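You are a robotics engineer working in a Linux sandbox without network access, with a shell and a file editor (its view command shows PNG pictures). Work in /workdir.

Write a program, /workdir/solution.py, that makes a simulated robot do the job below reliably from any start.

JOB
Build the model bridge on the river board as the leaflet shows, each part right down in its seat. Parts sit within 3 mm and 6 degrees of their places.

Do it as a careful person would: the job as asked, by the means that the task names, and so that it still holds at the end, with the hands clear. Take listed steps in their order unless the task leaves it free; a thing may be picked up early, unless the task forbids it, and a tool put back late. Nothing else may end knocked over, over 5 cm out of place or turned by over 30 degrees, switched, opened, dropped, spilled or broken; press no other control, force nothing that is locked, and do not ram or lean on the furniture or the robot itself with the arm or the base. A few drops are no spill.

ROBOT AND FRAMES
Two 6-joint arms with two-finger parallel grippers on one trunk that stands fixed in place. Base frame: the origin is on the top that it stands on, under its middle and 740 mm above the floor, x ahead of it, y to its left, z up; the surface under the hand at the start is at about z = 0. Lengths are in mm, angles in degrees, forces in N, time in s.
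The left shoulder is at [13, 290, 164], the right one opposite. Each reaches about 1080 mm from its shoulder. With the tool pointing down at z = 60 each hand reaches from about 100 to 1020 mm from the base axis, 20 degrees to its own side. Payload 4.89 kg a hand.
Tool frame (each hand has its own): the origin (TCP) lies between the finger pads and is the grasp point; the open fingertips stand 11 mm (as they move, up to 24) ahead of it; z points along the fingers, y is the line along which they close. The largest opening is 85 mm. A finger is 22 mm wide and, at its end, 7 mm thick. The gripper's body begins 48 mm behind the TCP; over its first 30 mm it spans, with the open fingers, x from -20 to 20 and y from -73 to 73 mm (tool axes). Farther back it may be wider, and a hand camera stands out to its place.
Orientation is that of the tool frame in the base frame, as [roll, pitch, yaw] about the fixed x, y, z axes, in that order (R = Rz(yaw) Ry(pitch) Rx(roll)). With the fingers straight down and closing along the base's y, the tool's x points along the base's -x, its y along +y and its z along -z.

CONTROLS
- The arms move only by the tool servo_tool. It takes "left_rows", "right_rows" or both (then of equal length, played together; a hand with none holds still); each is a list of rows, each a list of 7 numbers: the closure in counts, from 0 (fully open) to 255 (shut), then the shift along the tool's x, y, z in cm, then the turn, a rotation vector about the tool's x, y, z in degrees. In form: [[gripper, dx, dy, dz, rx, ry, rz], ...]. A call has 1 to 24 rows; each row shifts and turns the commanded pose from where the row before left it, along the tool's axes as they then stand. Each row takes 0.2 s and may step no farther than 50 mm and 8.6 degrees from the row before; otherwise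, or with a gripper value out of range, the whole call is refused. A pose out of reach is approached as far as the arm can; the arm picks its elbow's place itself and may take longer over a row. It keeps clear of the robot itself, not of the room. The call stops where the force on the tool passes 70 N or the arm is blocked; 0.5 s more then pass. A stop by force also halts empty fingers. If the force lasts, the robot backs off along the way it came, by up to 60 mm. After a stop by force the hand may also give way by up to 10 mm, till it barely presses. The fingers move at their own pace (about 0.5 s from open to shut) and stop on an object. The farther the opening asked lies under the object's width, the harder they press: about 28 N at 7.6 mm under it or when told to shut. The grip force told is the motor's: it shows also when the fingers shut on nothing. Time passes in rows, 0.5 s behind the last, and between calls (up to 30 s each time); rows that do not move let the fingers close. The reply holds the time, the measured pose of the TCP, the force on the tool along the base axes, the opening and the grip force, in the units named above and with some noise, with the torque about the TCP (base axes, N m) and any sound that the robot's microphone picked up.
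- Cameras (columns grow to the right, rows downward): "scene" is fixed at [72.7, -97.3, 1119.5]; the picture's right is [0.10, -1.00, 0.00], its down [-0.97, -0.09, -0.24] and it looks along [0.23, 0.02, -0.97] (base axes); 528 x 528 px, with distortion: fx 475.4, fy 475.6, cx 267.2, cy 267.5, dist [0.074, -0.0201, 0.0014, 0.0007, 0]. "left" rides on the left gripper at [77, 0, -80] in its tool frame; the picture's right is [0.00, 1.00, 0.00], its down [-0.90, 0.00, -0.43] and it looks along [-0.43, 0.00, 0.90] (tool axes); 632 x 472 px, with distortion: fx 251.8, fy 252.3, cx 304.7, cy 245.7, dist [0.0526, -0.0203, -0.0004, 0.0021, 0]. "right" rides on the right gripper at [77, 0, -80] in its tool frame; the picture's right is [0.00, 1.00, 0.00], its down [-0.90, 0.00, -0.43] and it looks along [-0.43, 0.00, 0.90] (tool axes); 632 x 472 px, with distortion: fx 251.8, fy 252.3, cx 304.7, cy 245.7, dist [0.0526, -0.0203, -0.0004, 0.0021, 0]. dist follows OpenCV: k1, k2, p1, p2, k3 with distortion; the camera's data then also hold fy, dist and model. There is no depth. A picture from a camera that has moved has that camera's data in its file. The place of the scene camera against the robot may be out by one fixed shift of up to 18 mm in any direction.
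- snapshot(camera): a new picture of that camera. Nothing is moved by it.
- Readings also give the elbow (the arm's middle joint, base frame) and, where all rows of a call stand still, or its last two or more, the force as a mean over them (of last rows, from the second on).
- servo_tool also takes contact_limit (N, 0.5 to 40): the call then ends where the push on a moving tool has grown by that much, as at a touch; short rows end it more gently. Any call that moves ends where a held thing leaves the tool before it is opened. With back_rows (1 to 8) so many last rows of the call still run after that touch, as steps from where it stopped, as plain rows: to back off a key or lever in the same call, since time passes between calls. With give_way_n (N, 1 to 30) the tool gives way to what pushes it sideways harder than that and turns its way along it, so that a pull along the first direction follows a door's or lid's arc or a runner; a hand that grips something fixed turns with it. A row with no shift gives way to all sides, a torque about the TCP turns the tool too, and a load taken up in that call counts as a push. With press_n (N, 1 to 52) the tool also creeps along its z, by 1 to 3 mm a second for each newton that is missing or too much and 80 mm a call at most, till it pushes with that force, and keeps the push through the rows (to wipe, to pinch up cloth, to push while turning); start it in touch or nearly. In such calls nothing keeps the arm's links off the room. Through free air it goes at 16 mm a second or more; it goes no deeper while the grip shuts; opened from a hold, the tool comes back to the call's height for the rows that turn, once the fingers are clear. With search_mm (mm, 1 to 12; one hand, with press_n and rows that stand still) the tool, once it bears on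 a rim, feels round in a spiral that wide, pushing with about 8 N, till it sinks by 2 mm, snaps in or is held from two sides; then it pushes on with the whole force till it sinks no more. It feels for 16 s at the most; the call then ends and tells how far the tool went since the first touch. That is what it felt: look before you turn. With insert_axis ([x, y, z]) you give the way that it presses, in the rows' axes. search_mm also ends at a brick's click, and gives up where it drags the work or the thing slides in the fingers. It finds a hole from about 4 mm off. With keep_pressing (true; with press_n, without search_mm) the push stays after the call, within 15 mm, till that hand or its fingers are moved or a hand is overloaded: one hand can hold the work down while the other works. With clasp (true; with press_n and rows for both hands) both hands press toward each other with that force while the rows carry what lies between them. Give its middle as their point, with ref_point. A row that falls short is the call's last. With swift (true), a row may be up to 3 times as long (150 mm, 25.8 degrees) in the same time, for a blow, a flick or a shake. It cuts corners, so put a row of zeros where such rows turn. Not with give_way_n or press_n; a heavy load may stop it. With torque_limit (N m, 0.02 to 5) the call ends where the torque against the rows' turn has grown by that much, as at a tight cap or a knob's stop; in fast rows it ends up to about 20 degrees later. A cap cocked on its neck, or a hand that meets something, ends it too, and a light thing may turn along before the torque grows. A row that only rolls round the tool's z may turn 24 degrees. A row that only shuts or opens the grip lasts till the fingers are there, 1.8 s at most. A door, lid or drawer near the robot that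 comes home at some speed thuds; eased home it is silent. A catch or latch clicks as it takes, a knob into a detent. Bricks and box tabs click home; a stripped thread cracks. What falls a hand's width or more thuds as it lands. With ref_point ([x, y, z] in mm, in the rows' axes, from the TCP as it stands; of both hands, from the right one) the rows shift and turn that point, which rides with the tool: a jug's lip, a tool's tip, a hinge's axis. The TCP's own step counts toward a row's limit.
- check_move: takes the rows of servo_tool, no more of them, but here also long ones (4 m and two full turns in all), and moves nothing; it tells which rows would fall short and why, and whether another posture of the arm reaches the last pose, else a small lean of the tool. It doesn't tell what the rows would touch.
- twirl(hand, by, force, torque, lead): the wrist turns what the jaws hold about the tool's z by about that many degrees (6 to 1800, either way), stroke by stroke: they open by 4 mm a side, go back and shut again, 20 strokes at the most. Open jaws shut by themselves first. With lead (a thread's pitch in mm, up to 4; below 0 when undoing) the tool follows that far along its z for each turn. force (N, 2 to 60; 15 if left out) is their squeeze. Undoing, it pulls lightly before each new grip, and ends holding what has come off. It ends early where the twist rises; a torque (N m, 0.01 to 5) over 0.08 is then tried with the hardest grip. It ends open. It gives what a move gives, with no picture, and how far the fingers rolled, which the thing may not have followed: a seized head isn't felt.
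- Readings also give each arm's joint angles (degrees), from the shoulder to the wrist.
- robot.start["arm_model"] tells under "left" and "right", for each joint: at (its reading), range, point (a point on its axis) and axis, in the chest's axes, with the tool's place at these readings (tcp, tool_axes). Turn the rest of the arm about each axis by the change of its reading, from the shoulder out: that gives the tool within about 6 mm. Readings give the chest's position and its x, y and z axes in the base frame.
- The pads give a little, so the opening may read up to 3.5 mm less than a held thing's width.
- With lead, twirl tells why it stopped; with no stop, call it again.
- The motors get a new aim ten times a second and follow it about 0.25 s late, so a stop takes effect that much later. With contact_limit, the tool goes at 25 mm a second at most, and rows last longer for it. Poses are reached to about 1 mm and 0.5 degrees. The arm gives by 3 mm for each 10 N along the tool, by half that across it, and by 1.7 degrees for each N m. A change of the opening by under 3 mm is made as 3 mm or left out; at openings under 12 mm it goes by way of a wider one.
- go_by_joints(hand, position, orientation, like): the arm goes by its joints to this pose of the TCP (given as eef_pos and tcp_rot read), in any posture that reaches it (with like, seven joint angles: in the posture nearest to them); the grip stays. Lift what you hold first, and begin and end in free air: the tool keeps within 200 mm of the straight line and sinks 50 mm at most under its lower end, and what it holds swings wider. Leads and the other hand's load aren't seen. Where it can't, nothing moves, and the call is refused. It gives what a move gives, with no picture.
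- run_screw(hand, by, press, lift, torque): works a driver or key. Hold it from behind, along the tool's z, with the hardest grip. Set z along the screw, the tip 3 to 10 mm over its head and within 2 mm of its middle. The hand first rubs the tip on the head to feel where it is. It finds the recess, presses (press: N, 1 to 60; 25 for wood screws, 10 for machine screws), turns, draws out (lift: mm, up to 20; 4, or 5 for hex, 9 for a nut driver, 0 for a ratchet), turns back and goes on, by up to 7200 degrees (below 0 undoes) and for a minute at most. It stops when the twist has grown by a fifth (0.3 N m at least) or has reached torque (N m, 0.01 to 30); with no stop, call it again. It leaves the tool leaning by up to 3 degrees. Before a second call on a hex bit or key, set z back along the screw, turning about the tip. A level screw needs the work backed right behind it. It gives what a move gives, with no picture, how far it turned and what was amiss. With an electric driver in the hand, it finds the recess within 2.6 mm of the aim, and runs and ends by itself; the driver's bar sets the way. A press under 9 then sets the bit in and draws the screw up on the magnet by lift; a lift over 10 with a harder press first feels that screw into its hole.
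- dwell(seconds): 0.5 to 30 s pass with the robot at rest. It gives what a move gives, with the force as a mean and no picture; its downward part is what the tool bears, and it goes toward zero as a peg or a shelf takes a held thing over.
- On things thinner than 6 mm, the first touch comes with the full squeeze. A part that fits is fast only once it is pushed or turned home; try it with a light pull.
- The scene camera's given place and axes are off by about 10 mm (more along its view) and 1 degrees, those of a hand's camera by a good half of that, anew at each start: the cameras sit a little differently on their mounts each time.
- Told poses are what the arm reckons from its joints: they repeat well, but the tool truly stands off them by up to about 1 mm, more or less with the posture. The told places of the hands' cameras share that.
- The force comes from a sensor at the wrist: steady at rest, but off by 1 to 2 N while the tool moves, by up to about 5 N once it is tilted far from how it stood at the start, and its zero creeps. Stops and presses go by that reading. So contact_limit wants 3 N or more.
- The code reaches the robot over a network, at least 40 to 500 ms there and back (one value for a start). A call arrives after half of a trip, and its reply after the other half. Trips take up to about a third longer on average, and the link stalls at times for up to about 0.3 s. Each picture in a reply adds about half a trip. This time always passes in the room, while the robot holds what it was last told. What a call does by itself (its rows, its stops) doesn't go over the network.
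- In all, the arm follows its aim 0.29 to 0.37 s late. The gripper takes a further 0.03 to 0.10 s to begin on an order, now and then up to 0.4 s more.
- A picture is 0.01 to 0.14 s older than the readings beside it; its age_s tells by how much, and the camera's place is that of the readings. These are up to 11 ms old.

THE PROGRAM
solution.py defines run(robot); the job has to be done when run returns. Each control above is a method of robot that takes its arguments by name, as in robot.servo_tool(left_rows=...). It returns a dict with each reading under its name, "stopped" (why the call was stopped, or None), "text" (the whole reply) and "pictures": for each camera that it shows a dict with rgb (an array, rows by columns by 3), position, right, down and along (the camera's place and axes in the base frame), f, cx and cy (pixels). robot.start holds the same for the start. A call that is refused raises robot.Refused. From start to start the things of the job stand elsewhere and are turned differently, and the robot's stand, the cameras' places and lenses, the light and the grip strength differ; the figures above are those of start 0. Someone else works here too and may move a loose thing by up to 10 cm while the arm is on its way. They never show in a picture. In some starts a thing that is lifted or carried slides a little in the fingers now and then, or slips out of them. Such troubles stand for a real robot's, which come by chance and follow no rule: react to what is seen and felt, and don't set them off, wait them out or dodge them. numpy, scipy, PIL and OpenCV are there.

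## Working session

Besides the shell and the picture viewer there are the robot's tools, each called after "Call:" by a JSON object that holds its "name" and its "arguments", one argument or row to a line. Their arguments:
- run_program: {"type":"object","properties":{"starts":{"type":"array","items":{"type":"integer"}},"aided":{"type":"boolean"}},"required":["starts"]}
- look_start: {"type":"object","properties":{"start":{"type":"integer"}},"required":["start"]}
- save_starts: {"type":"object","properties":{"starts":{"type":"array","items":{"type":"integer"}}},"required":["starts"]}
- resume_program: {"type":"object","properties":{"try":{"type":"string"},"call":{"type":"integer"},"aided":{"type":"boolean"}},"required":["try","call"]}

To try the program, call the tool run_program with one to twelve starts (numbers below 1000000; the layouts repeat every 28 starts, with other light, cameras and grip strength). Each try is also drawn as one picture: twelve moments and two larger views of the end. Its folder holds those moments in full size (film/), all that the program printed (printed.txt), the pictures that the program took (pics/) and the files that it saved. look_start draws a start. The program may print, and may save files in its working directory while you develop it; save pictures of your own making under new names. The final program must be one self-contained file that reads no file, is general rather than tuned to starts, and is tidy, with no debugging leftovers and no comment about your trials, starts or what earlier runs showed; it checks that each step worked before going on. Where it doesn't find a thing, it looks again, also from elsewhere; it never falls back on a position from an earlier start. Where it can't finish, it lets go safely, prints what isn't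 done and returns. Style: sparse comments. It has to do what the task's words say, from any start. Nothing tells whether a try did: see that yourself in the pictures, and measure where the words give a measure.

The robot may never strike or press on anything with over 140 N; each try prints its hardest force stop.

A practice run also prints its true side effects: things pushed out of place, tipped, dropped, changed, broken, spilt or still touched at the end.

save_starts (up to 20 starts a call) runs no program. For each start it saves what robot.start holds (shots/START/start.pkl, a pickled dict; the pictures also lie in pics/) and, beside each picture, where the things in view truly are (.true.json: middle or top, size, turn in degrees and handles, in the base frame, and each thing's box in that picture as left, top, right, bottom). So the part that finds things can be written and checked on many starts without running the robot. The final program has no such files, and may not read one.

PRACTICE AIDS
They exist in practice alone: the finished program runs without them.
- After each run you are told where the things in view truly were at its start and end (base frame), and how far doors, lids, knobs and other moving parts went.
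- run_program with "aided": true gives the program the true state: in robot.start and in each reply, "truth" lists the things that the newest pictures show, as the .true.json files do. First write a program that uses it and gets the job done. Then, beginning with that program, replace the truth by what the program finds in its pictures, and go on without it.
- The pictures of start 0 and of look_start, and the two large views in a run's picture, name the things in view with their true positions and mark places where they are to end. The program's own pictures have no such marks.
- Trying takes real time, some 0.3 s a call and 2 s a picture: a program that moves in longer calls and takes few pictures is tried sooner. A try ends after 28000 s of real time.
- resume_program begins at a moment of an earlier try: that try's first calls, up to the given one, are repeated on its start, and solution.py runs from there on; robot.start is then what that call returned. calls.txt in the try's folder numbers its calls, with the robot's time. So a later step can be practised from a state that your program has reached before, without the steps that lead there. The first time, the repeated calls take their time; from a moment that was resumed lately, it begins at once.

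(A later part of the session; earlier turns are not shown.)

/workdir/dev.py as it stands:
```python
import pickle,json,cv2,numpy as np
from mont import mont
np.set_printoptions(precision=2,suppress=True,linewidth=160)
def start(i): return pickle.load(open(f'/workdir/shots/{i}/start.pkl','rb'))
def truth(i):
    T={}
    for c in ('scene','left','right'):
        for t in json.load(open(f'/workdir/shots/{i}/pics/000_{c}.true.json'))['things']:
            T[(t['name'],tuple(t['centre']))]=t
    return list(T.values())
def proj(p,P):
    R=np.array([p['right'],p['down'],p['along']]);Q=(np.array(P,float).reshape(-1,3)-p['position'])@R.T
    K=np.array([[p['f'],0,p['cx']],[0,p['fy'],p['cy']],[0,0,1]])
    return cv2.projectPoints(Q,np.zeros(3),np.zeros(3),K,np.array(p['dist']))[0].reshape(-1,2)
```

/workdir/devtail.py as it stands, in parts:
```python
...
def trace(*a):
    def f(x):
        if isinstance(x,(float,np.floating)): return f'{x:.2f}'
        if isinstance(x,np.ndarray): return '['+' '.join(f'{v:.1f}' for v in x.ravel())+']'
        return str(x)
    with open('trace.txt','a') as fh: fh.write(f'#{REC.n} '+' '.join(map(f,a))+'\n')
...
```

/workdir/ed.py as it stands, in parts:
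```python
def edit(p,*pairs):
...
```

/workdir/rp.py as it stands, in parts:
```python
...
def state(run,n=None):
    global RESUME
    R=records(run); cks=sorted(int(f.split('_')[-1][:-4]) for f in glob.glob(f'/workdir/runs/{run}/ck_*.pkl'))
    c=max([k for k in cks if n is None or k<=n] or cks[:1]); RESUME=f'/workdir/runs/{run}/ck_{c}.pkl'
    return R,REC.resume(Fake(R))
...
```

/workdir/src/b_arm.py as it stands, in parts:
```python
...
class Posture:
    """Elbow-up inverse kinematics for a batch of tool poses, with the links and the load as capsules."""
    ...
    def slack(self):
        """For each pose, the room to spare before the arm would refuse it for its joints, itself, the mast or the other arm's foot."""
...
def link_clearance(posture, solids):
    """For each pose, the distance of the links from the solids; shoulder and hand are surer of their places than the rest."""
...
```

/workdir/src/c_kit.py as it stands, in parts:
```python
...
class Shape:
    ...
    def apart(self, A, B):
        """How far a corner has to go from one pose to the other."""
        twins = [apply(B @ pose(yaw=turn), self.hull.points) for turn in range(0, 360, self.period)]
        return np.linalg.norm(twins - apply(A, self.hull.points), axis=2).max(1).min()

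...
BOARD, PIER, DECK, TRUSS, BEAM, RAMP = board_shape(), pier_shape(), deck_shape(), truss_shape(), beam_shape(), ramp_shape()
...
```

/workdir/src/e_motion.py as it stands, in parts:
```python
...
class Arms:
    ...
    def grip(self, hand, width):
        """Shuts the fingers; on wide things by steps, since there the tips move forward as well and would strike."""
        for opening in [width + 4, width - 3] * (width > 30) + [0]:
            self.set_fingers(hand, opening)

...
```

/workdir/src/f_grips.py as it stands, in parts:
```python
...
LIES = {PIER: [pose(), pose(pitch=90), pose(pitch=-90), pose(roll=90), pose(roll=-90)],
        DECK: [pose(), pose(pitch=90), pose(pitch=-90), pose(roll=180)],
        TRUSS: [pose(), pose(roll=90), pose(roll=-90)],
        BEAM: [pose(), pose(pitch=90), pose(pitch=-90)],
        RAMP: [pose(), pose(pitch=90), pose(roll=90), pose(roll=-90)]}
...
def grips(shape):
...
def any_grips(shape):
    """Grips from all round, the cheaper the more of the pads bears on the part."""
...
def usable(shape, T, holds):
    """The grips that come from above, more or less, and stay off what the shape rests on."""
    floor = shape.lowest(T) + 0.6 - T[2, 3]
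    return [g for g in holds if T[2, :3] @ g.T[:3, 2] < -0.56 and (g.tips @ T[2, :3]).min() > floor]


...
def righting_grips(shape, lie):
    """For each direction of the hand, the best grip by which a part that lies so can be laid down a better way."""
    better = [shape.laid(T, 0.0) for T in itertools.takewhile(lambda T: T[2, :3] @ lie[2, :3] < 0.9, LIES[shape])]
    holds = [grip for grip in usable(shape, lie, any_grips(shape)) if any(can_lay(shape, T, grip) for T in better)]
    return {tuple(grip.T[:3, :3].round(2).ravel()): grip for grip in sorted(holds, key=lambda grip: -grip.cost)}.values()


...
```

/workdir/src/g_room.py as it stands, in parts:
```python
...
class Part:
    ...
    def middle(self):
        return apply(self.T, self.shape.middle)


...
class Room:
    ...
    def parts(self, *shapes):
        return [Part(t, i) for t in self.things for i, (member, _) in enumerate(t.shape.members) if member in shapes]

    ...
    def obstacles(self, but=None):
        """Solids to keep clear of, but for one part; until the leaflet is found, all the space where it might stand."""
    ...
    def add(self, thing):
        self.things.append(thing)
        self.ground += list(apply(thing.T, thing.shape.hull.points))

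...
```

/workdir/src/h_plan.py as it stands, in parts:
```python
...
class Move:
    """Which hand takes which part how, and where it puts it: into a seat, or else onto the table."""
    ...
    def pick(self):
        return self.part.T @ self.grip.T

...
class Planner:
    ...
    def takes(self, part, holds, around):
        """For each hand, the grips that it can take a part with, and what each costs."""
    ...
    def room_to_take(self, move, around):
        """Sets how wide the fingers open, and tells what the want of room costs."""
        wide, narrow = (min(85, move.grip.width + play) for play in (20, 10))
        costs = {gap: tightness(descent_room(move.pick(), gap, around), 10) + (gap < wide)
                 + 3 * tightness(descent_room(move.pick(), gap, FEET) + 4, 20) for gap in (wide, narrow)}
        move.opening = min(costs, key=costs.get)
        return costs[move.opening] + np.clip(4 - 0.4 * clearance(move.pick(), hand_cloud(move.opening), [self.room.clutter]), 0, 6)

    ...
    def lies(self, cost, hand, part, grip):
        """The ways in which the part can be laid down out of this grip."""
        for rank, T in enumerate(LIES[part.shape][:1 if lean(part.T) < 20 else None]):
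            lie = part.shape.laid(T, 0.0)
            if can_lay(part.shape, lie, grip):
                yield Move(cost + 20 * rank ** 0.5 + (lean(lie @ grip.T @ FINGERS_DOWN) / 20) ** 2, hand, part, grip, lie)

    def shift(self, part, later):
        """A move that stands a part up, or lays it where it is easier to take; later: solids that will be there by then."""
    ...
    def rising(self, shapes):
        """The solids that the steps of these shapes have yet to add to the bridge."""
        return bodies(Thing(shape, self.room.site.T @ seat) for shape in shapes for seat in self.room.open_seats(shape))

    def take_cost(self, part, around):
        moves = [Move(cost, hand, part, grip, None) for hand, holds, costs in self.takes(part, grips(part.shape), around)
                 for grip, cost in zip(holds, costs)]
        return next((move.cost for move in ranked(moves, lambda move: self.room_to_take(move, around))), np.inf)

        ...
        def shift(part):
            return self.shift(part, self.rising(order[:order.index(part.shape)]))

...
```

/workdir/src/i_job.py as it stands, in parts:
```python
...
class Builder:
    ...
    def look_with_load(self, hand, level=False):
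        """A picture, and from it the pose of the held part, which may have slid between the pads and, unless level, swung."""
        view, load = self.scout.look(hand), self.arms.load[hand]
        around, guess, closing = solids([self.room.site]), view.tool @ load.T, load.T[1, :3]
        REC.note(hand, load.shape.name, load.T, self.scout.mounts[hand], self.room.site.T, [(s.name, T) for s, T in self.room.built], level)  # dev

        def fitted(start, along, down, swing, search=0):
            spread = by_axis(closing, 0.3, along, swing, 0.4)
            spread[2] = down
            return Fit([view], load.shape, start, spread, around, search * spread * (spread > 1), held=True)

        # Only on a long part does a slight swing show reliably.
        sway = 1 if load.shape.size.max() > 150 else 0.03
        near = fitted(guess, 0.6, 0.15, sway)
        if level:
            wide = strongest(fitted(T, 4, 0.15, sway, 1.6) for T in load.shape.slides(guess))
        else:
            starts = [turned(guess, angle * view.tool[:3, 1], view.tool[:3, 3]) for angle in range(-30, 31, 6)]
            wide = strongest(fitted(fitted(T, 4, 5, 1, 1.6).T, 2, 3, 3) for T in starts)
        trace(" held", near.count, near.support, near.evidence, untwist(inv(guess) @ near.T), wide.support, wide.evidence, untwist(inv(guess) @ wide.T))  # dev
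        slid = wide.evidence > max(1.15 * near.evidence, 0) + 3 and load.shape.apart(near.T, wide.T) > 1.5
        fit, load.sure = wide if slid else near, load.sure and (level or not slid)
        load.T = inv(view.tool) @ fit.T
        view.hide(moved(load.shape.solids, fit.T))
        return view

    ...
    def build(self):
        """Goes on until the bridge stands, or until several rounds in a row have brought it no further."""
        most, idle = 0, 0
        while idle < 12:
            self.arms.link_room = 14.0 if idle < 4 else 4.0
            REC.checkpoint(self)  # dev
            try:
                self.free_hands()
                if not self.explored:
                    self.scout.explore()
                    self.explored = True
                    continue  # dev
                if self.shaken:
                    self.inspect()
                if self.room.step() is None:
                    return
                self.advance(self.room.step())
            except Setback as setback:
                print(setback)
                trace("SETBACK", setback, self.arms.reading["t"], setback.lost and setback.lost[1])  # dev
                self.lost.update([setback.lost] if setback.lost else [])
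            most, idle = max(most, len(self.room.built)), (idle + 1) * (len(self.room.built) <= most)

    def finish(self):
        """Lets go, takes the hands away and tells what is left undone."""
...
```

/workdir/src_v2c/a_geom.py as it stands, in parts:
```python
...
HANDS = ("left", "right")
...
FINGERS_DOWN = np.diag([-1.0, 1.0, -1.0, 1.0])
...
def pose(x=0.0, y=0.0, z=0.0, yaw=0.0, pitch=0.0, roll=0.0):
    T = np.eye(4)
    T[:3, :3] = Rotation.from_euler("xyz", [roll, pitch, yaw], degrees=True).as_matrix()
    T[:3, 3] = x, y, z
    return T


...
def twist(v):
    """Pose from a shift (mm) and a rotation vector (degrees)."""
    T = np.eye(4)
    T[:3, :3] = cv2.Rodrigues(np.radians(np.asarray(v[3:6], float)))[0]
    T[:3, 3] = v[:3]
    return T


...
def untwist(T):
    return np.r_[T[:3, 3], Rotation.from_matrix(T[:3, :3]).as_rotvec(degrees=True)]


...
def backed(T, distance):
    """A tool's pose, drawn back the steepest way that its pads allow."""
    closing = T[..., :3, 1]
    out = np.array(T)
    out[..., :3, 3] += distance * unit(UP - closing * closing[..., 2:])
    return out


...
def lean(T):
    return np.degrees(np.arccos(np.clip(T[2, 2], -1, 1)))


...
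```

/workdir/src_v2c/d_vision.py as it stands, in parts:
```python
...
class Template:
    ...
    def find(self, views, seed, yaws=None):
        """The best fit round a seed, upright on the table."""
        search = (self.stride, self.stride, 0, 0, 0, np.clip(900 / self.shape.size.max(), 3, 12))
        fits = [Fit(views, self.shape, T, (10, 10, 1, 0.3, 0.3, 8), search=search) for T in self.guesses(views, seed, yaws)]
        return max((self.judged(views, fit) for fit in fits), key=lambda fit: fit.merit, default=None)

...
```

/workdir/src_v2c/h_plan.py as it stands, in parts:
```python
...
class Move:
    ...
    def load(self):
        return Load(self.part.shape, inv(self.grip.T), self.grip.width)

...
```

```bash
cd /workdir && export OMP_NUM_THREADS=1 OPENBLAS_NUM_THREADS=1 && cat load.py sh.py res.py; ls runs/025_start41 | tr '\n' ' '; python sh.py 025_start41 380 460 | head -70
```

```text
import glob
for f in sorted(glob.glob('/workdir/src/*.py')): exec(compile(open(f).read(),f,'exec'))
exec(open('/workdir/devtail.py').read())
from dev import *
NAMES={'river board':BOARD,'bridge pier':PIER,'road deck':DECK,'bridge truss':TRUSS,'cross beam':BEAM,'road ramp':RAMP,'truss holder':HOLDER,'leaflet':LEAFLET}
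def tpose(t): return pose(*t['centre'][:2],t['foot_top_z'][0],t['yaw']+(90 if t['name']=='leaflet' else 0))
import sys,re
# compact trace: sh.py run [from] [to] [-regex to drop]
run=sys.argv[1]; a=int(sys.argv[2]) if len(sys.argv)>2 else 0; z=int(sys.argv[3]) if len(sys.argv)>3 else 9999
keep=sys.argv[4] if len(sys.argv)>4 else None
for l in open(f'/workdir/runs/{run}/trace.txt'):
    n=int(l.split()[0][1:])
    if not a<=n<=z: continue
    if keep:
        if not re.search(keep,l): continue
    elif re.search(r'CHECKPOINT| site | bearers |chart|  still|lookout| board |  take ',l): continue
    l=l.replace('-0.0','0').replace('0.0 ','0 ') if False else re.sub(r'(?<![\d.])-?0\.0(?!\d)','0',l)
    print(l,end='')
import sys,glob,re
for d in sorted(glob.glob(f'/workdir/runs/{sys.argv[1]}_*'),key=lambda d:int(d.split('start')[-1])):
    L=open(d+'/trace.txt').read().splitlines()
    c=lambda p:sum(bool(re.search(p,l)) for l in L)
    rise={}
    for l in L:
        w=l.split()
        if w[1]=='rise': rise[w[2]]=max(rise.get(w[2],-9),float(w[3]))
    print(d.split('/')[-1],'calls',L[-1].split()[0],'moves',c(' move '),'press',c(' press '),'felt',c(' felt '),'stop',c('STOP'),'rise',rise)
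    for l in L:
        if 'SETBACK' in l: print('    ',l[:130])
calls.txt ck_0.pkl ck_104.pkl ck_130.pkl ck_146.pkl ck_180.pkl ck_199.pkl ck_215.pkl ck_238.pkl ck_266.pkl ck_291.pkl ck_315.pkl ck_33.pkl ck_338.pkl ck_358.pkl ck_392.pkl ck_419.pkl ck_423.pkl ck_427.pkl ck_434.pkl ck_516.pkl ck_523.pkl ck_530.pkl ck_537.pkl ck_544.pkl ck_551.pkl ck_558.pkl ck_56.pkl ck_565.pkl ck_68.pkl film film.png notes.pkl pics printed.txt rec.pkl solution.py trace.txt #383  held 0 0.00 0.00 [0 0 0 0 0 0] 0.00 0.00 [0 14.5 7.4 30.0 0 0]
#386  held 0 0.00 0.00 [0 0 0 0 0 0] 0.00 0.00 [0 14.5 7.4 30.0 0 0]
#388  down [0.3 0 -0.1 0 -0.2 0.2] [0.2 -0.3 1.1] True
#389  press [0 -0.1 -0.3 0.1 -0.3 0.3] [1.8 -0.2 6.9] False
#392   rise beam 0.15 -0.10
#392   rise beam 0.67 0.37
#392 move ramp right 1.82 [188.5 -79.3 35.0] 179.80 10.00 64 to [226.2 -223.2 14.5] True
#398 confirm ramp 0.58 0.73 1.00 210 [0.1 -0.2 -0.6 0.1 -0.5 0.1]
#403 took False 43.90 [-1.4 -0.3 -1.0 0.1 -0.1 -0.4] [0.6 0.2 0.9]
#408  held 203 0.65 50.51 [0.3 0 0.3 -0.3 0 -0.1] 0.67 53.95 [0.6 0 0.1 -0.4 -0.8 -0.1]
#411  held 216 0.65 52.49 [-0.1 0 0.1 -0.1 0 0] 0.67 55.81 [0.2 -0.1 -0.1 -0.2 -0.5 0]
#413  down [1.9 -1.6 7.8 -5.9 -4.2 -0.2] [0.7 -1.5 -0.4] False
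#414  slide [-1.4 2.2 5.2 -6.0 -4.5 -0.1] [6.8 -4.6 2.1] False
#415  right [-0.9 1.8 -0.7 -0.3 -0.3 0] [-0.7 -1.0 1.3] False
#416  press [-1.1 2.2 -1.2 -0.3 -0.4 0] [-0.4 -2.3 6.9] False
#419 SEATED ramp 192 0.69 [-0.3 0.2 0.4 0 0.3 0.5] 0.68 [-0.3 0.3 0.4 0.1 0.5 0.6] 734.30
#419   rise ramp 0.68 0.03
#423 SETBACK no way was found to bring a ramp to its seat 740.30 None
#427 SETBACK no way was found to bring a ramp to its seat 743.10 None
#430 examined ramp [471.6 -748.5 27.6] 1 0.85 0.97 1.00 [472.4 -776.6 19.5 43.4 99.5 101.8]
#434 SETBACK no way was found to bring a ramp to its seat 751.70 None
#437 examined ramp [448.0 -943.3 27.6] 1 0.20 -0.08 0.59 [455.3 -973.9 40.0 -126.0 -108.8 -34.6]
```

```bash
cd /workdir && export OMP_NUM_THREADS=1 OPENBLAS_NUM_THREADS=1 && python sh.py 025_start41 0 392 'move|SETBACK|examined' | cut -c1-170; cat > t1.py <<'E'
exec(open('rp.py').read())
R,b=state('025_start41',423)
pl,room=b.planner,b.room
for t in room.things: print(t.shape.name,untwist(t.T).round(1),t.level)
print('site',untwist(room.site.T).round(1))
part=room.parts(RAMP)[0]; around=room.obstacles(part)
holds=usable(RAMP,part.T,grips(RAMP)+any_grips(RAMP)); print(len(holds))
T=part.T@np.array([g.T for g in holds])
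for hand in HANDS:
    sl=np.min([Posture(hand,backed(T,d)).slack() for d in (-2,30,60,110)],0)
    lc=link_clearance(Posture(hand,T),around)
    print(hand,(sl>1.5).sum(),lc[sl>1.5].max() if (sl>1.5).any() else None)
    if (sl>1.5).any():
        i=np.argmax(np.where(sl>1.5,lc,-99)); p=Posture(hand,T[i]); print(p.pan,p.lift,p.bend,p.a[0].round(),p.b[0].round())
E
python t1.py
```

```text
#33 move pier left 2.31 [342.1 -62.8 36.2] 122.21 0.47 44 to [230.8 -294.3 14.0] True
#56 move pier right 3.57 [457.5 -157.6 38.3] 66.36 20.38 44 to [244.9 -470.0 14.0] True
#68 SETBACK the pier was not gripped 112.00 [455.6 -162.4 23.7]
#80 examined pier [390.5 -132.2 33.9] 4 0.57 0.90 4.00 [390.6 -128.8 -1.8 1.0 -1.0 -29.6]
#80 move pier right 3.35 [392.1 -125.2 36.5] 60.12 18.76 44 to [244.9 -470.0 14.0] True
#104 move deck left 3.97 [217.7 49.9 20.8] 172.32 0.10 78 to [237.8 -382.2 47.9] True
#130 move ramp right 7.85 [447.2 -790.7 33.1] 149.70 1.21 64 to [320.0 -120.0 0] False
#146 SETBACK the ramp slipped out of the right hand 244.10 [448.6 -729.1 122.6]
#165 examined ramp [471.7 -747.0 27.6] 4 0.54 0.79 4.00 [471.5 -774.9 21.7 43.7 101.0 100.5]
#165 move beam right 5.91 [364.3 -630.6 27.8] 226.18 0.13 30 to [360.0 -160.0 0] False
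#180 move ramp right 7.38 [159.9 -737.3 32.6] 151.11 0.63 64 to [200.0 -80.0 0] False
#199 move beam right 6.35 [290.3 -805.1 28.0] 136.61 0.07 30 to [440.0 -520.0 0] False
#215 move truss right 2.09 [351.6 -384.6 81.3] 93.16 10.20 26 to [260.1 -381.2 53.2] True
#238 move truss left 4.70 [393.5 -360.3 82.2] 93.24 10.00 26 to [217.1 -384.8 53.2] True
#266 move beam right 1.75 [360.1 -236.1 29.8] 212.85 9.99 30 to [234.0 -340.4 112.5] True
#291 move beam left 2.92 [359.9 -160.1 28.2] 179.90 0.00 30 to [238.1 -383.1 112.2] True
#315 SETBACK unseated beam
#338 examined beam [247.5 -427.0 20.0] 4 0.79 0.94 3.17 [237.3 -383.3 112.6 0.1 0 94.9]
#338 move beam right 7.46 [444.2 -514.0 30.4] 59.80 30.00 30 to [240.8 -424.9 112.1] True
#358 SETBACK the beam has slid too far up between the pads 629.10 None
#371 move beam right 8.71 [360.6 -513.7 30.4] 270.67 30.00 30 to [241.2 -425.2 112.6] True
#392 move ramp right 1.82 [188.5 -79.3 35.0] 179.80 10.00 64 to [226.2 -223.2 14.5] True
leaflet [ 605.5 -360.     1.     0.     0.2    1.3] 0.0
ramp [ 471.5 -774.9   21.7   43.7  101.   100.5] 0.0
rack [ 372.5 -384.5    0.1   -0.     0.1   93.3] 0.0
site [ 238.6 -378.8    0.6    0.2   -0.2   94.2]
268
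left 0 None
right 134 -18.811516854633112
[-53.81] [42.56] [79.09] [[  60. -420.    0.]
 [  91. -398.  164.]
 [ 171. -339.  164.]
 [ 252. -636.  477.]
 [ 235. -648.  477.]
 [ 416. -929.  271.]
 [ 531. -837.  279.]
 [ 584. -910.  213.]
 [ 551. -863.  158.]
 [ 451. -804.   56.]
 [ 502. -792.  129.]] [[  60. -420.  184.]
 [ 188. -327.  164.]
 [ 331. -557.  459.]
 [ 348. -565.  477.]
 [ 432. -917.  271.]
 [ 529. -846.  271.]
 [ 580. -904.  192.]
 [ 551. -863.  158.]
 [ 511. -806.   90.]
 [ 530. -750.   55.]
 [ 482. -763.  154.]]
```

View /workdir/runs/025_start41/film.png

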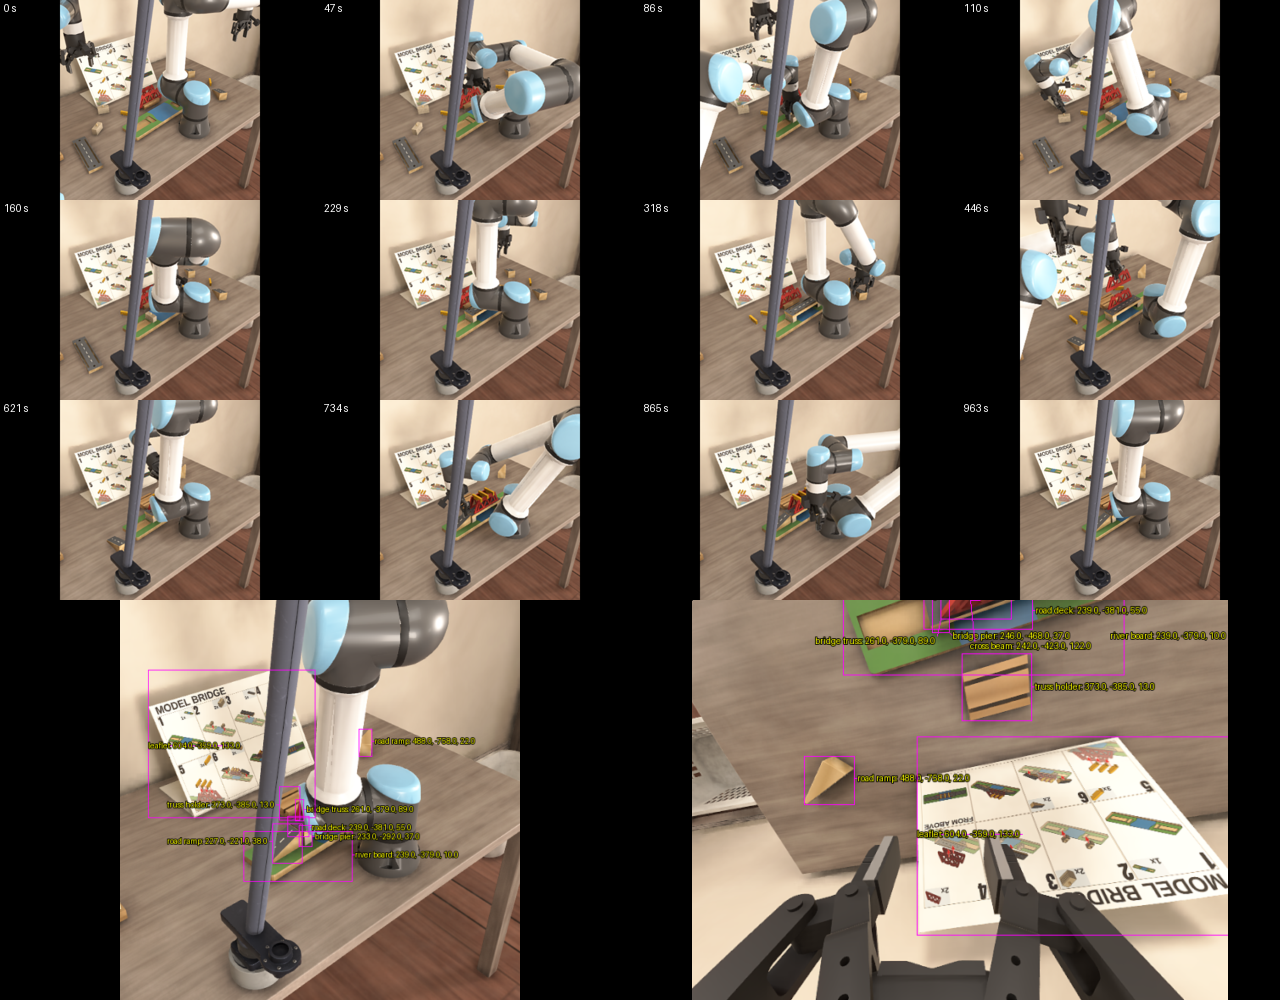

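```bash
cd /workdir && export OMP_NUM_THREADS=1 OPENBLAS_NUM_THREADS=1 && cat > t2.py <<'E'
import glob,re
import numpy as np
for d in sorted(glob.glob('runs/0*')):
    if int(d[5:8])<14: continue
    try: L=open(d+'/trace.txt').read().splitlines()
    except: continue
    shape=None
    for i,l in enumerate(L):
        w=l.replace('[',' ').replace(']',' ').split()
        if w[1]=='move': shape=w[2]; tilt=w[9]
        if w[1]=='held' and len(w)==19:
            v=list(map(float,w[2:])); n,s,e=v[:3]; ws,we=v[9:11]
            if we>max(1.15*e,0)+3:
                nxt=next((x for x in L[i+1:i+8] if ' felt ' in x),'')
                print(d[5:],w[0],shape,tilt,int(n),s,e,'|',ws,we,v[11:],nxt[nxt.find('['):nxt.find(']')+1])
E
python t2.py; cat hs.py
```

```text
015_start14 #47 pier 0.19 153 0.25 -4.54 | 0.59 29.57 [-0.2, 6.6, 0.4, 17.2, 0.3, 0.0] [-0.5 -0.3 1.8 -0.4 0.3 -0.1]
015_start14 #93 deck 0.11 302 0.39 18.57 | 0.88 114.79 [0.2, 0.2, -4.7, -0.1, -0.0, 0.1] [0.5 -0.6 3.5 -0.1 0.2 0.1]
015_start14 #117 truss 0.43 102 0.55 22.43 | 0.75 44.82 [-11.7, -0.4, -4.7, -0.3, 10.6, -0.2] [0.4 0.3 -0.3 0.2 -0.1 0.1]
015_start14 #142 truss 0.09 90 0.44 11.97 | 0.79 48.25 [-18.8, -0.0, 0.8, -0.2, 17.8, -0.0] [1.1 -1.1 0.1 -0.3 -0.3 0.1]
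015_start14 #169 beam 0.40 69 0.53 11.48 | 0.69 20.02 [-0.2, 5.7, -1.9, 16.0, 0.3, 0.1] [0.8 -0.8 -0.2 -0.2 -0.2 -0.2]
015_start14 #194 beam 0.20 76 0.67 19.22 | 0.82 26.63 [-0.3, 6.2, -1.8, 18.2, 0.4, 0.3] [1.1 -0.7 -0.2 -0.1 -0.2 0.2]
015_start15 #54 pier 0.31 158 0.21 -8.73 | 0.69 37.06 [-0.1, 8.3, -1.1, 17.0, -0.3, -0.0] [0.1 0.2 -0.2 -0.4 -0.0 -0.1]
015_start15 #80 pier 9.91 157 0.26 -4.32 | 0.69 35.46 [0.3, -2.9, -7.4, -5.9, -0.3, -0.4] [-0.5 0.3 1.4 0.4 0.1 0.2]
015_start15 #105 deck 0.11 310 0.44 28.21 | 0.84 113.38 [-0.2, 0.2, -3.7, -0.1, -0.0, 0.1] [0.7 0.1 0.0 -0.3 0.0 0.0]
015_start15 #130 truss 0.38 130 0.47 17.99 | 0.68 37.5 [-12.8, 0.2, -7.3, 0.1, 11.6, -0.1] [-1.3 -0.2 -3.5 0.0 0.5 0.1]
015_start15 #156 truss 0.09 107 0.39 7.21 | 0.72 41.01 [-19.7, 0.5, -3.9, 0.2, 17.7, 0.1] [-0.4 -0.0 -0.3 0.2 -0.3 0.1]
015_start15 #195 beam 0.17 74 0.62 16.28 | 0.85 29.22 [0.5, -5.9, -2.1, -15.9, -0.2, 0.2] [-0.1 -0.5 -0.7 -0.3 -0.0 0.0]
015_start15 #223 beam 0.33 64 0.53 10.88 | 0.75 21.83 [-0.0, 8.2, -2.9, 16.5, -0.2, -0.5] [0.2 -1.2 -0.5 -0.1 -0.3 0.0]
015_start15 #247 beam 10.37 78 0.56 13.51 | 0.94 33.44 [-0.4, -7.7, -3.1, -18.5, 0.8, -0.0] [0.5 -1.3 0.0 -0.2 -0.1 -0.0]
015_start15 #271 ramp 9.69 244 0.34 6.45 | 0.73 62.4 [-2.8, -0.2, 3.0, 0.1, 8.0, 0.2] [0.4 -0.2 -0.6 0.5 -0.3 0.0]
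015_start15 #341 ramp 0.13 167 0.46 18.41 | 0.61 43.43 [-7.0, 0.0, 0.7, -0.2, 15.3, 0.1] [-0.4 0.5 -0.6 0.2 -0.1 -0.4]
016_start13 #291 ramp 10.00 216 0.6 44.41 | 0.66 54.15 [1.5, -0.0, -1.1, 0.2, -1.3, -0.0] [-0.2 0.5 -1.6 0.2 -0.4 -0.1]
016_start14 #46 pier 0.11 165 0.21 -9.26 | 0.37 6.05 [0.6, -8.5, -5.0, -18.1, -0.8, 0.7] [1.2 1.9 6.3 0.2 -0.3 0.2]
016_start14 #54 pier 0.11 149 0.54 22.71 | 0.61 29.94 [-0.6, 4.2, 0.4, 0.6, 0.6, -0.3] 
016_start14 #99 deck 0.13 320 0.28 -3.8 | 0.86 115.73 [0.0, 0.2, -6.7, 0.0, -0.0, 0.1] [-0.7 -0.1 -1.1 -0.4 -0.1 -0.0]
016_start21 #161 beam 0.32 80 0.77 25.2 | 0.83 41.05 [0.2, 0.3, -0.2, -0.0, -0.7, -0.4] 
016_start26 #49 pier 9.73 133 0.57 23.29 | 0.64 31.64 [0.2, 1.6, 3.0, 1.2, 0.1, -0.1] [-0.6 -0.6 2.4 0.4 0.1 0.2]
016_start26 #76 pier 19.89 125 0.42 9.76 | 0.49 15.15 [-0.1, -2.4, 0.5, -3.2, -0.2, -0.4] [0.5 0.9 3.8 -0.5 -0.1 0.1]
016_start26 #83 pier 19.89 125 0.39 7.44 | 0.49 15.53 [-0.0, 2.1, 0.3, -0.7, 0.3, 0.2] 
016_start26 #258 beam 10.01 56 0.83 15.84 | 0.73 23.05 [-0.2, -1.2, 1.8, -4.7, 0.1, -0.1] [-0.3 2.2 1.1 0.9 -0.1 0.2]
016_start26 #357 ramp 20.00 187 0.51 27.06 | 0.6 39.93 [-2.2, -0.0, -3.9, -0.1, 6.2, 0.1] [-0.9 -0.5 -0.2 -0.1 0.3 0.0]
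018_start5 #41 ramp 0.37 210 0.51 30.3 | 0.62 42.74 [1.3, 0.0, -0.7, 0.0, -1.1, 0.1] [0.2 0.2 -0.3 0.3 0.4 -0.2]
018_start5 #301 ramp 0.37 156 0.49 22.04 | 0.52 30.85 [-1.6, 0.0, -1.0, -0.1, 1.4, -0.0] [0.2 -0.0 -3.5 0.4 0.1 -0.2]
018_start5 #350 ramp 0.37 202 0.45 21.48 | 0.54 34.68 [2.3, -0.0, -0.4, -0.3, 1.0, 0.1] [-0.2 0.6 0.7 0.9 0.4 0.4]
018_start5 #362 ramp 0.37 211 0.5 29.89 | 0.63 47.82 [3.6, -0.2, -1.2, -0.3, -0.4, 0.0] [-0.1 0.3 -2.0 1.0 0.1 -0.1]
018_start5 #374 ramp 0.37 204 0.53 31.99 | 0.59 41.97 [-1.3, 0.0, -0.9, -0.1, 0.8, -0.0] 
018_start5 #529 ramp 6.83 179 0.46 20.69 | 0.57 37.71 [-1.6, -0.1, -1.0, 0.3, 0.4, -0.1] [0.9 -1.5 -3.2 0.1 -0.1 0.2]
018_start5 #541 ramp 6.83 195 0.47 23.28 | 0.53 31.81 [-1.5, 0.2, -1.0, 0.3, 1.7, -0.1] [1.2 -1.0 -3.1 0.2 0.3 0.1]
018_start5 #621 ramp 6.83 204 0.55 34.6 | 0.68 53.62 [3.6, 0.1, -2.6, 0.3, -2.2, 0.1] [0.3 -0.2 -0.4 0.6 0.0 -0.0]
020_start28 #196 beam 0.19 77 0.87 29.5 | 0.83 39.94 [-0.0, 2.6, -3.5, 4.4, -0.2, -0.2] [-0.5 -1.3 -3.7 0.0 0.2 -0.1]
020_start28 #242 beam 10.03 93 0.89 31.88 | 0.86 45.44 [0.2, 0.8, 1.4, 3.2, 0.9, 0.0] [0.7 -0.1 1.5 0.5 -0.1 0.0]
020_start28 #270 ramp 0.61 210 0.41 15.18 | 0.61 43.65 [0.9, -0.2, -5.2, -0.6, -1.0, -0.1] [0.0 0.4 -1.1 0.3 -0.5 0.1]
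020_start31 #67 pier 0.44 195 0.2 -10.4 | 0.66 38.42 [-0.9, 0.1, -5.8, -0.3, 2.0, -0.2] [0.5 0.3 -0.3 -0.1 0.3 0.1]
020_start32 #117 deck 20.29 276 0.18 -22.02 | 0.79 79.14 [4.4, 0.4, -2.0, 0.7, -29.6, 0.0] 
020_start32 #179 truss 0.42 194 0.67 49.98 | 0.69 61.9 [0.7, -0.1, 0.4, -0.5, -0.8, -0.2] 
020_start33 #45 pier 0.64 168 0.54 25.52 | 0.61 32.5 [0.0, 0.9, 0.5, 1.0, -0.0, 0.0] 
020_start33 #261 ramp 0.47 210 0.54 34.42 | 0.66 46.89 [-0.4, 0.2, 1.9, -0.4, -1.2, 0.1] [0.3 0.9 -1.4 0.1 -0.4 0.2]
020_start34 #91 deck 19.94 342 0.18 -26.22 | 0.78 94.13 [-1.1, -0.1, -2.4, -0.6, 6.2, -0.3] [-0.6 -0.2 0.1 -0.4 -0.2 -0.1]
020_start34 #243 ramp 0.14 210 0.53 32.63 | 0.59 40.54 [0.4, 0.0, 1.2, -0.3, -1.3, -0.2] [-0.2 0.4 -1.5 0.2 0.0 -0.2]
020_start35 #90 deck 19.96 330 0.06 -53.81 | 0.73 57.92 [-2.3, -0.2, -1.1, -1.1, 17.9, -1.3] [0.4 -1.2 0.8 -0.3 -0.1 -0.0]
020_start35 #114 truss 0.41 106 0.73 42.61 | 0.8 76.66 [0.5, -0.6, 0.6, -0.4, -0.6, -0.3] 
020_start35 #196 beam 9.91 54 0.89 17.29 | 0.82 24.32 [-0.2, -1.3, 2.8, -4.9, 0.7, 0.0] [0.5 -1.2 0.9 -0.5 -0.2 -0.2]
020_start36 #203 beam 0.18 85 0.73 21.99 | 0.61 37.53 [-0.3, -1.3, 2.3, -0.3, -0.4, 1.1] [0.7 -1.4 1.5 -0.4 -0.1 0.1]
020_start36 #259 ramp 0.63 210 0.56 37.51 | 0.64 48.68 [0.2, -0.1, 0.8, -0.1, -1.8, -0.0] [0.4 1.2 -0.9 0.1 -0.2 -0.1]
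020_start38 #47 pier 0.06 157 0.25 -5.48 | 0.48 18.14 [0.2, -1.6, -3.4, -1.4, -0.2, -0.5] [-0.9 0.3 0.7 -0.2 -0.0 0.2]
020_start38 #91 pier 6.33 197 0.48 19.84 | 0.62 34.53 [-0.8, -0.4, -0.5, -0.4, 2.8, -0.3] [2.7 -0.6 -0.9 -0.2 -0.2 -0.4]
020_start38 #268 ramp 0.06 210 0.59 41.26 | 0.69 56.02 [-0.1, 0.4, 1.9, 0.9, -1.2, -0.2] [0.4 -1.1 -1.3 0.3 -0.4 0.0]
020_start38 #298 ramp 0.40 210 0.61 43.99 | 0.68 53.61 [0.3, -0.3, 0.6, 0.0, -1.0, -0.1] 
024_start32 #64 pier 0.24 160 0.65 35.68 | 0.76 48.52 [-0.6, -1.2, -1.6, -1.0, 0.4, 0.1] [-0.9 -0.3 0.5 -0.1 0.1 -0.1]
024_start34 #231 ramp 10.30 192 0.55 33.28 | 0.61 41.42 [-1.0, 0.0, 1.1, -0.0, 1.3, -0.0] [0.7 -0.4 -0.6 -0.1 0.4 -0.1]
024_start34 #261 ramp 0.12 210 0.57 37.64 | 0.64 48.4 [0.1, -0.0, 1.0, 0.0, -1.4, -0.0] [-0.6 0.4 -0.5 0.3 0.2 -0.1]
024_start35 #44 pier 0.04 157 0.43 13.61 | 0.48 18.72 [-0.2, -1.8, 0.9, -1.3, 0.3, -0.1] [-0.6 0.1 1.3 -0.3 0.0 0.1]
024_start35 #98 deck 0.36 284 0.17 -22.94 | 0.8 104.25 [-1.4, 0.1, 0.6, 0.0, 21.6, 0.1] 
024_start55 #221 beam 0.36 78 0.91 32.04 | 0.91 46.03 [-0.0, 0.8, -0.7, 0.2, 0.2, -0.4] 
024_start57 #256 ramp 0.85 206 0.55 35.13 | 0.65 49.47 [0.2, 0.5, 1.3, -0.4, -1.4, -0.0] [0.4 -0.2 -1.7 -0.0 -0.2 -0.0]
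025_start32 #172 beam 0.26 77 0.86 29.06 | 0.87 42.34 [0.2, 3.1, -3.8, 3.8, -0.1, 0.5] [0.9 -1.3 -12.7 -0.3 -0.2 -0.2]
025_start32 #180 beam 0.26 78 0.47 8.66 | 0.65 19.15 [-0.6, -6.1, -0.0, 0.0, 0.0, -0.4] [-0.8 -0.1 0.9 0.2 0.1 -0.0]
025_start32 #191 beam 0.26 74 0.62 16.48 | 0.8 37.41 [0.2, 2.8, 0.0, -0.0, 0.4, -0.1] 
025_start32 #284 ramp 0.57 210 0.23 -9.49 | 0.46 21.49 [2.4, 0.3, -16.2, -0.1, -8.6, -0.2] [0.9 0.2 7.9 0.3 -0.2 0.1]
025_start34 #256 ramp 0.12 210 0.56 37.47 | 0.66 50.48 [0.1, -0.1, 0.9, -0.1, -1.2, -0.1] [-0.4 0.6 -0.9 0.5 -0.2 -0.0]
025_start35 #67 pier 0.50 158 0.68 38.74 | 0.78 48.45 [-0.2, -0.2, 0.4, -0.9, -0.1, -0.1] 
025_start41 #47 pier 0.47 159 0.61 31.97 | 0.7 40.7 [-0.1, -0.4, 0.6, -1.2, -0.2, 0.0] 
025_start41 #50 pier 0.47 158 0.58 28.81 | 0.69 39.62 [-0.0, -0.3, -0.3, -1.5, -0.1, 0.3] 
025_start41 #91 pier 18.76 118 0.25 -3.73 | 0.66 26.59 [0.2, -2.4, -13.3, -5.0, -0.5, 0.1] [-0.0 -0.4 -0.8 -0.4 0.0 0.1]
025_start41 #351 beam 30.00 61 0.91 22.85 | 0.91 33.13 [0.0, -5.0, 4.4, -24.1, 0.3, 0.5] [0.2 -0.7 -1.2 0.4 0.0 -0.0]
025_start55 #235 beam 0.19 71 0.85 25.13 | 0.7 32.11 [0.3, -6.5, -1.9, -21.7, -0.3, -0.1] [0.3 -0.6 -7.0 -0.1 -0.2 -0.2]
025_start55 #241 beam 0.19 30 0.36 1.8 | 0.48 6.38 [0.3, -5.7, -0.1, 0.0, -0.6, 0.3] 
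025_start55 #316 ramp 0.27 210 0.57 38.05 | 0.64 47.74 [0.2, 0.0, 1.3, -0.2, -1.4, -0.0] [-0.0 1.4 -1.3 0.2 -0.6 -0.4]
exec(open('rp.py').read())
def held(name):
    for run,n,pic,rd,told,tints in pickle.load(open('held_set.pkl','rb')):
        if n[2]!=name: continue
        h=n[1]; T=pose(*rd[h+'_eef_pos'],*rd[h+'_tcp_rot'][::-1])
        v=View(pic,T@told,n[4],list(tints),[Solid(apply(T,p)) for p in gripper_pieces(rd[h+'_finger_gap'])],[]); v.tool=T; v.hand=h
        yield run,n,v,T@n[3]
```

```bash
cd /workdir && python sh.py 025_start41 305 338 'SEATED|still|rise|SETBACK|examined|site' | cut -c1-170; echo; python sh.py 025_start35 255 290 'SEATED|still|rise|SETBACK|examined|site'| cut -c1-170; echo;  python sh.py 025_start41 56 68 | cut -c1-170; grep -h -E "SEATED|still" runs/02[0-5]*/trace.txt | sed 's/\[[^]]*\]//g' | awk '{d=$6-$5; if(d>0.06) print $2,$3,$4,$5,$6}' | sort | head -40
```

```text
#306  site 794 0.65 [0.1 0.9 0.4 0.1 0.1 0]
#309  site 1655 0.62 [-0.2 -0.1 -0.3 0 0 0]
#315  site 1014 0.64 [0.2 0 0 0 -0.1 0.1]
#315   still beam 154 0.68 [-0.2 -0.2 0.1 -0.3 -0.4 -0.1] 0.67 [-0.4 -0.6 0.8 -0.8 -0.4 -0.3] 546.70
#315   rise beam 0.30 -0.09
#315 SEATED beam 74 0.54 [-0.1 -0.4 0 -0.6 0 0.3] 0.67 [-0.1 -10.0 1.7 -1.6 0.3 0.4] 546.70
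#315   rise beam 0.32 -0.32
#315 SETBACK unseated beam
#338 examined beam [247.5 -427.0 20.0] 4 0.79 0.94 3.17 [237.3 -383.3 112.6 0.1 0 94.9]

#262  site 840 0.64 [-1.0 0 0.5 0 -0.1 -0.1]
#262   still beam 57 0.71 [0 0 0.2 -0.4 0.4 0] 0.71 [0 0 0.2 -0.2 1.3 0] 454.80
#262   rise beam 0.40 -0.05
#262   still beam 134 0.51 [0.5 -0.2 -0.2 -0.1 -0.2 0.3] 0.68 [9.4 -0.3 0.1 -0.6 0.5 -3.3] 454.80
#262   rise beam -0.15 -0.29
#262 SEATED ramp 194 0.71 [-0.9 -0.1 0.5 0.1 0.4 -0.1] 0.71 [-1.1 -0.1 0.7 0 0.6 -0.1] 454.80
#262   rise ramp 0.92 0.05
#262 SETBACK unseated beam
#267  site 1071 0.70 [0.1 0.8 -0.6 -0.1 0.2 0.1]
#267   still beam 133 0.70 [0.4 0.6 -0.5 0.8 -0.7 0.5] 0.65 [0.4 1.3 0 3.5 -1.3 1.0] 463.90
#267   rise beam 0.00 -1.00
#267   still beam 146 0.85 [0.5 0.1 -0.1 0.1 -0.9 0.5] 0.87 [1.3 0 -1.3 0.4 -2.0 0.7] 463.90
#267   rise beam 0.01 -0.27
#267   still ramp 93 0.68 [1.0 1.1 -0.6 0.1 -1.6 -0.4] 0.70 [7.6 1.4 3.2 0.7 -5.4 -0.9] 463.90
#267   rise ramp 0.92 -2.16
#267 SEATED ramp 92 0.84 [0.5 0 0.2 -0.2 -1.0 -0.1] 0.82 [5.1 3.1 9.5 5.0 -3.3 2.2] 463.90
#267   rise ramp 1.25 -0.93
#270  site 1292 0.64 [-0.4 -0.6 -0.1 -0.1 0 -0.1]
#270   still beam 174 0.62 [1.2 0.1 1.4 1.8 -3.6 0.6] 0.68 [2.6 0.2 0.5 1.3 -8.4 0.7] 468.10
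#270   rise beam 2.66 0.05
#270   still beam 168 0.81 [0.5 0.3 -0.3 1.0 -0.5 0.5] 0.81 [1.2 0.5 -1.5 1.4 -1.6 0.7] 468.10
#270   rise beam 0.26 -0.91
#270   still ramp 155 0.66 [0.6 0.3 0.3 -0.6 -1.0 0] 0.69 [4.4 -0.5 5.4 -3.5 -1.6 -1.0] 468.10
#270   rise ramp 1.48 -0.97
#270 SEATED ramp 180 0.84 [0.5 0.2 0.5 0.7 -1.0 0] 0.84 [2.4 0.7 4.2 2.5 -1.6 0.6] 468.10
#270   rise ramp 1.67 -0.69
#282 examined beam [262.5 -28.1 20.0] 4 0.68 0.88 4.00 [257.9 -53.9 112.5 1.1 1.8 -91.3]

#56 SEATED pier 136 0.71 [0.3 0.5 -0.9 0.3 -0.6 0] 0.74 [-1.8 4.6 -6.1 3.6 3.0 0.3] 90.00
#56   rise pier -0.61 -1.17
#56 move pier right 3.57 [457.5 -157.6 38.3] 66.36 20.38 44 to [244.9 -470.0 14.0] True
#63 confirm pier 0.68 0.91 1.00 128 [-0.2 0 0.5 -0.7 0 0.2]
#66 took False 0.00 [0.3 -1.2 0.5 0.2 0 0] [-1.6 -0.7 0.9]
#68 SETBACK the pier was not gripped 112.00 [455.6 -162.4 23.7]
SEATED beam 100 0.68 0.76
SEATED beam 100 0.70 0.80
SEATED beam 100 0.72 0.78
SEATED beam 108 0.72 0.78
SEATED beam 113 0.67 0.76
SEATED beam 119 0.71 0.77
SEATED beam 177 0.78 0.86
SEATED beam 178 0.72 0.85
SEATED beam 180 0.69 0.85
SEATED beam 181 0.74 0.86
SEATED beam 182 0.72 0.91
SEATED beam 60 0.59 0.77
SEATED beam 74 0.54 0.67
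SEATED beam 91 0.73 0.83
SEATED ramp 192 0.65 0.72
SEATED ramp 192 0.66 0.73
SEATED ramp 192 0.67 0.75
SEATED ramp 192 0.71 0.77
SEATED ramp 80 0.61 0.69
still beam 134 0.51 0.68
still beam 134 0.75 0.81
still beam 168 0.75 0.82
still beam 174 0.62 0.68
still beam 176 0.61 0.70
still beam 177 0.73 0.79
still beam 178 0.70 0.77
still beam 178 0.74 0.86
still pier 201 0.67 0.74
still ramp 100 0.62 0.75
still ramp 104 0.71 0.85
still ramp 195 0.63 0.70
still ramp 86 0.77 0.84
still ramp 88 0.53 0.64
still ramp 97 0.65 0.76
```

```bash
cd /workdir && export OMP_NUM_THREADS=1 OPENBLAS_NUM_THREADS=1 && cp -r src src_v2d && cat > e1.py <<'E'
from ed import edit
edit('src/h_plan.py',
 ("""        moves = [Move(cost, hand, part, grip, None) for hand, holds, costs in self.takes(part, grips(part.shape), around)
""","""        holds = any_grips(part.shape) if lean(part.T) > 20 else grips(part.shape)
        moves = [Move(cost, hand, part, grip, None) for hand, fitting, costs in self.takes(part, holds, around)
"""),
 ("""                 for grip, cost in zip(holds, costs)]
        return next((move.cost""","""                 for grip, cost in zip(fitting, costs)]
        return next((move.cost"""))
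edit('src/i_job.py',
 ("""        slid = wide.evidence > max(1.15 * near.evidence, 0) + 3 and load.shape.apart(near.T, wide.T) > 1.5
""","""        better = wide.evidence > max(1.15 * near.evidence, 0) + 3 and wide.support > near.support + (0.05 if level else 0.11)
        slid = better and load.shape.apart(near.T, wide.T) > 1.5
"""))
E
python e1.py && cat > t1.py <<'E'
exec(open('rp.py').read())
R,b=state('025_start41',199)
pl,room=b.planner,b.room
for t in room.things: print(t.shape.name,untwist(t.T).round(1),t.level)
for part in room.parts(RAMP,BEAM):
    around=room.obstacles(part)
    print(part.shape.name,part.middle.round(),pl.take_cost(part,around),pl.take_cost(part,around+pl.rising([TRUSS])))
part=[p for p in room.parts(RAMP) if lean(p.T)>20][0]
t=time.time()
for k in range(3):
    m=pl.shift(part,pl.rising([TRUSS,BEAM])); print(time.time()-t,m and (m.hand,m.cost,untwist(m.target).round(1),lean(m.target)))
    if not m or lean(m.target)<1: break
    part.thing.T=m.target
E
python t1.py; python mk.py
```

```text
leaflet [ 605.5 -360.     1.     0.     0.2    1.3] 0.0
rack [ 373.7 -386.1   -0.3   -0.2    0.1   93.2] 0.0
beam [ 358.1 -237.5    0.1   -0.2    0.1  122.9] 0.0
beam [ 290.3 -805.1   -0.1    0.     0.1   46.6] 0.0
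ramp [ 471.5 -774.9   21.7   43.7  101.   100.5] 0.0
beam [ 359.9 -160.1    0.    -0.     0.   -90.1] 0.0
ramp [200.4 -79.3   0.   -0.    0.  179.8] 0.0
beam [ 358. -238.   10.] 0.7201464099276931 0.7201464099276931
beam [ 290. -805.   10.] 0.8984884299424927 inf
ramp [ 489. -758.   21.] 1.6496923072873702 inf
beam [ 360. -160.   10.] 0.7894698575552017 0.7894698575552017
ramp [200. -79.  24.] 0.5191680769001781 0.5191680769001781
  take ramp right 29.93 [-0.  0. -1.] [0. 1. 0.]
  chart ramp right 36.92 True True 39
0.5877566337585449 ('right', np.float64(36.92330779110027), array([ 360. , -600. ,   22. ,   69.3,   69.3,   69.3]), np.float64(89.99999999999999))
  take ramp right 29.69 [ 0. -0. -1.] [0. 1. 0.]
  chart ramp right 36.27 True True 39
0.978928804397583 ('right', np.float64(36.26927349789139), array([ 360. , -600. ,   22. ,   69.3,   69.3,   69.3]), np.float64(89.99999999999999))
  take ramp right 29.69 [ 0. -0. -1.] [0. 1. 0.]
  chart ramp right 36.27 True True 39
1.3723762035369873 ('right', np.float64(36.26927349789139), array([ 360. , -600. ,   22. ,   69.3,   69.3,   69.3]), np.float64(89.99999999999999))
2257 lines
```

```bash
cd /workdir && export OMP_NUM_THREADS=1 OPENBLAS_NUM_THREADS=1 && cat > t1.py <<'E'
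exec(open('rp.py').read())
R,b=state('025_start41',199)
pl,room=b.planner,b.room
part=[p for p in room.parts(RAMP) if lean(p.T)>20][0]
for T in (part.T, pose(360,-600,22)@twist([0,0,0,69.3,69.3,69.3])):
  part.thing.T=T
  around=room.obstacles(part)
  print(len(righting_grips(RAMP,part.T)),[ (T[:3,:3]@g.T[:3,2]).round(2) for g in righting_grips(RAMP,part.T)])
  takes=[m for hand,f,c in pl.takes(part,any_grips(RAMP),around) for g,cc in zip(f,c) for m in pl.lies(cc,hand,part,g)]
  seen=set()
  for m in sorted(takes,key=lambda m:m.cost):
    k=(tuple(m.target[2,:3].round()),tuple(m.pick()[:3,2].round(1)),tuple(m.pick()[:3,0].round(1)))
    if k in seen or abs(k[0][1])>.5: continue
    seen.add(k); print(m.hand,round(m.cost,1),np.array(k[0]),np.array(k[1]),round(m.grip.cost,1),pl.room_to_take(m,around))
E
python t1.py
```

```text
2 [array([-0.41,  0.59, -0.7 ]), array([-0.41,  0.59, -0.7 ])]
right 32.8 [-1.  0.  0.] [-0.4  0.6 -0.7] 1.5 0.0
2 [array([ 0.12,  0.7 , -0.71]), array([ 0.12,  0.7 , -0.71])]
right 32.3 [-1.  0.  0.] [ 0.1  0.7 -0.7] 1.5 0.0
right 32.3 [-1.  0.  0.] [ 0.1  0.7 -0.7] 1.5 0.0
```

```bash
cd /workdir && export OMP_NUM_THREADS=1 OPENBLAS_NUM_THREADS=1 && cat > e1.py <<'E'
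from ed import edit
edit('src/h_plan.py',
 ("""        for rank, T in enumerate(LIES[part.shape][:1 if lean(part.T) < 20 else None]):
""","""        present = np.argmax([T[2, :3] @ part.T[2, :3] for T in LIES[part.shape]])
        for rank, T in enumerate(LIES[part.shape][:1 if lean(part.T) < 20 else None]):
"""),
 ("""                yield Move(cost + 20 * rank ** 0.5 + (lean(lie @ grip.T @ FINGERS_DOWN) / 20) ** 2, hand, part, grip, lie)
""","""                tilt = lean(lie @ grip.T @ FINGERS_DOWN)
                yield Move(cost + (rank > 0) * (20 if rank < present else 45) + (tilt / 20) ** 2, hand, part, grip, lie)
"""))
edit('src/i_job.py',
 ("""                self.lost.update([setback.lost] if setback.lost else [])
            most, idle = max(most, len(self.room.built)), (idle + 1) * (len(self.room.built) <= most)
""","""                self.lost.update([setback.lost] if setback.lost else [])
                idle += 0.5
            most, idle = max(most, len(self.room.built)), (idle + 0.5) * (len(self.room.built) <= most)
"""))
E
python e1.py && cat > t1.py <<'E'
exec(open('rp.py').read())
R,b=state('025_start41',199)
pl,room=b.planner,b.room
part=[p for p in room.parts(RAMP) if lean(p.T)>20][0]
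t=time.time()
for k in range(3):
    m=pl.shift(part,pl.rising([TRUSS,BEAM])); print(time.time()-t,m and (m.hand,m.cost,untwist(m.target).round(1),lean(m.target)))
    if not m or lean(m.target)<1: break
    part.thing.T=m.target
E
python t1.py; python mk.py runs/025_start41/ck_165.pkl; grep -n "165\|166" runs/025_start41/calls.txt | head -4
```

```text
  take ramp right 32.75 [-0.4  0.6 -0.7] [-1.  0.  0.]
  chart ramp right 44.95 True True 39
0.9580099582672119 ('right', np.float64(44.953449522207116), array([ 120. , -600. ,   55. ,   90.7,   52.4,  -90.7]), np.float64(89.99999999999999))
  take ramp right 10.56 [ 0.4  0.7 -0.6] [0. 0. 1.]
  chart ramp right 21.54 True True 39
2.4640581607818604 ('right', np.float64(21.540585829930816), array([360., -80.,   0.,   0.,   0., 180.]), np.float64(0.0))
2262 lines
165:165 269.8 s snapshot
166:166 278.1 s servo_tool
```

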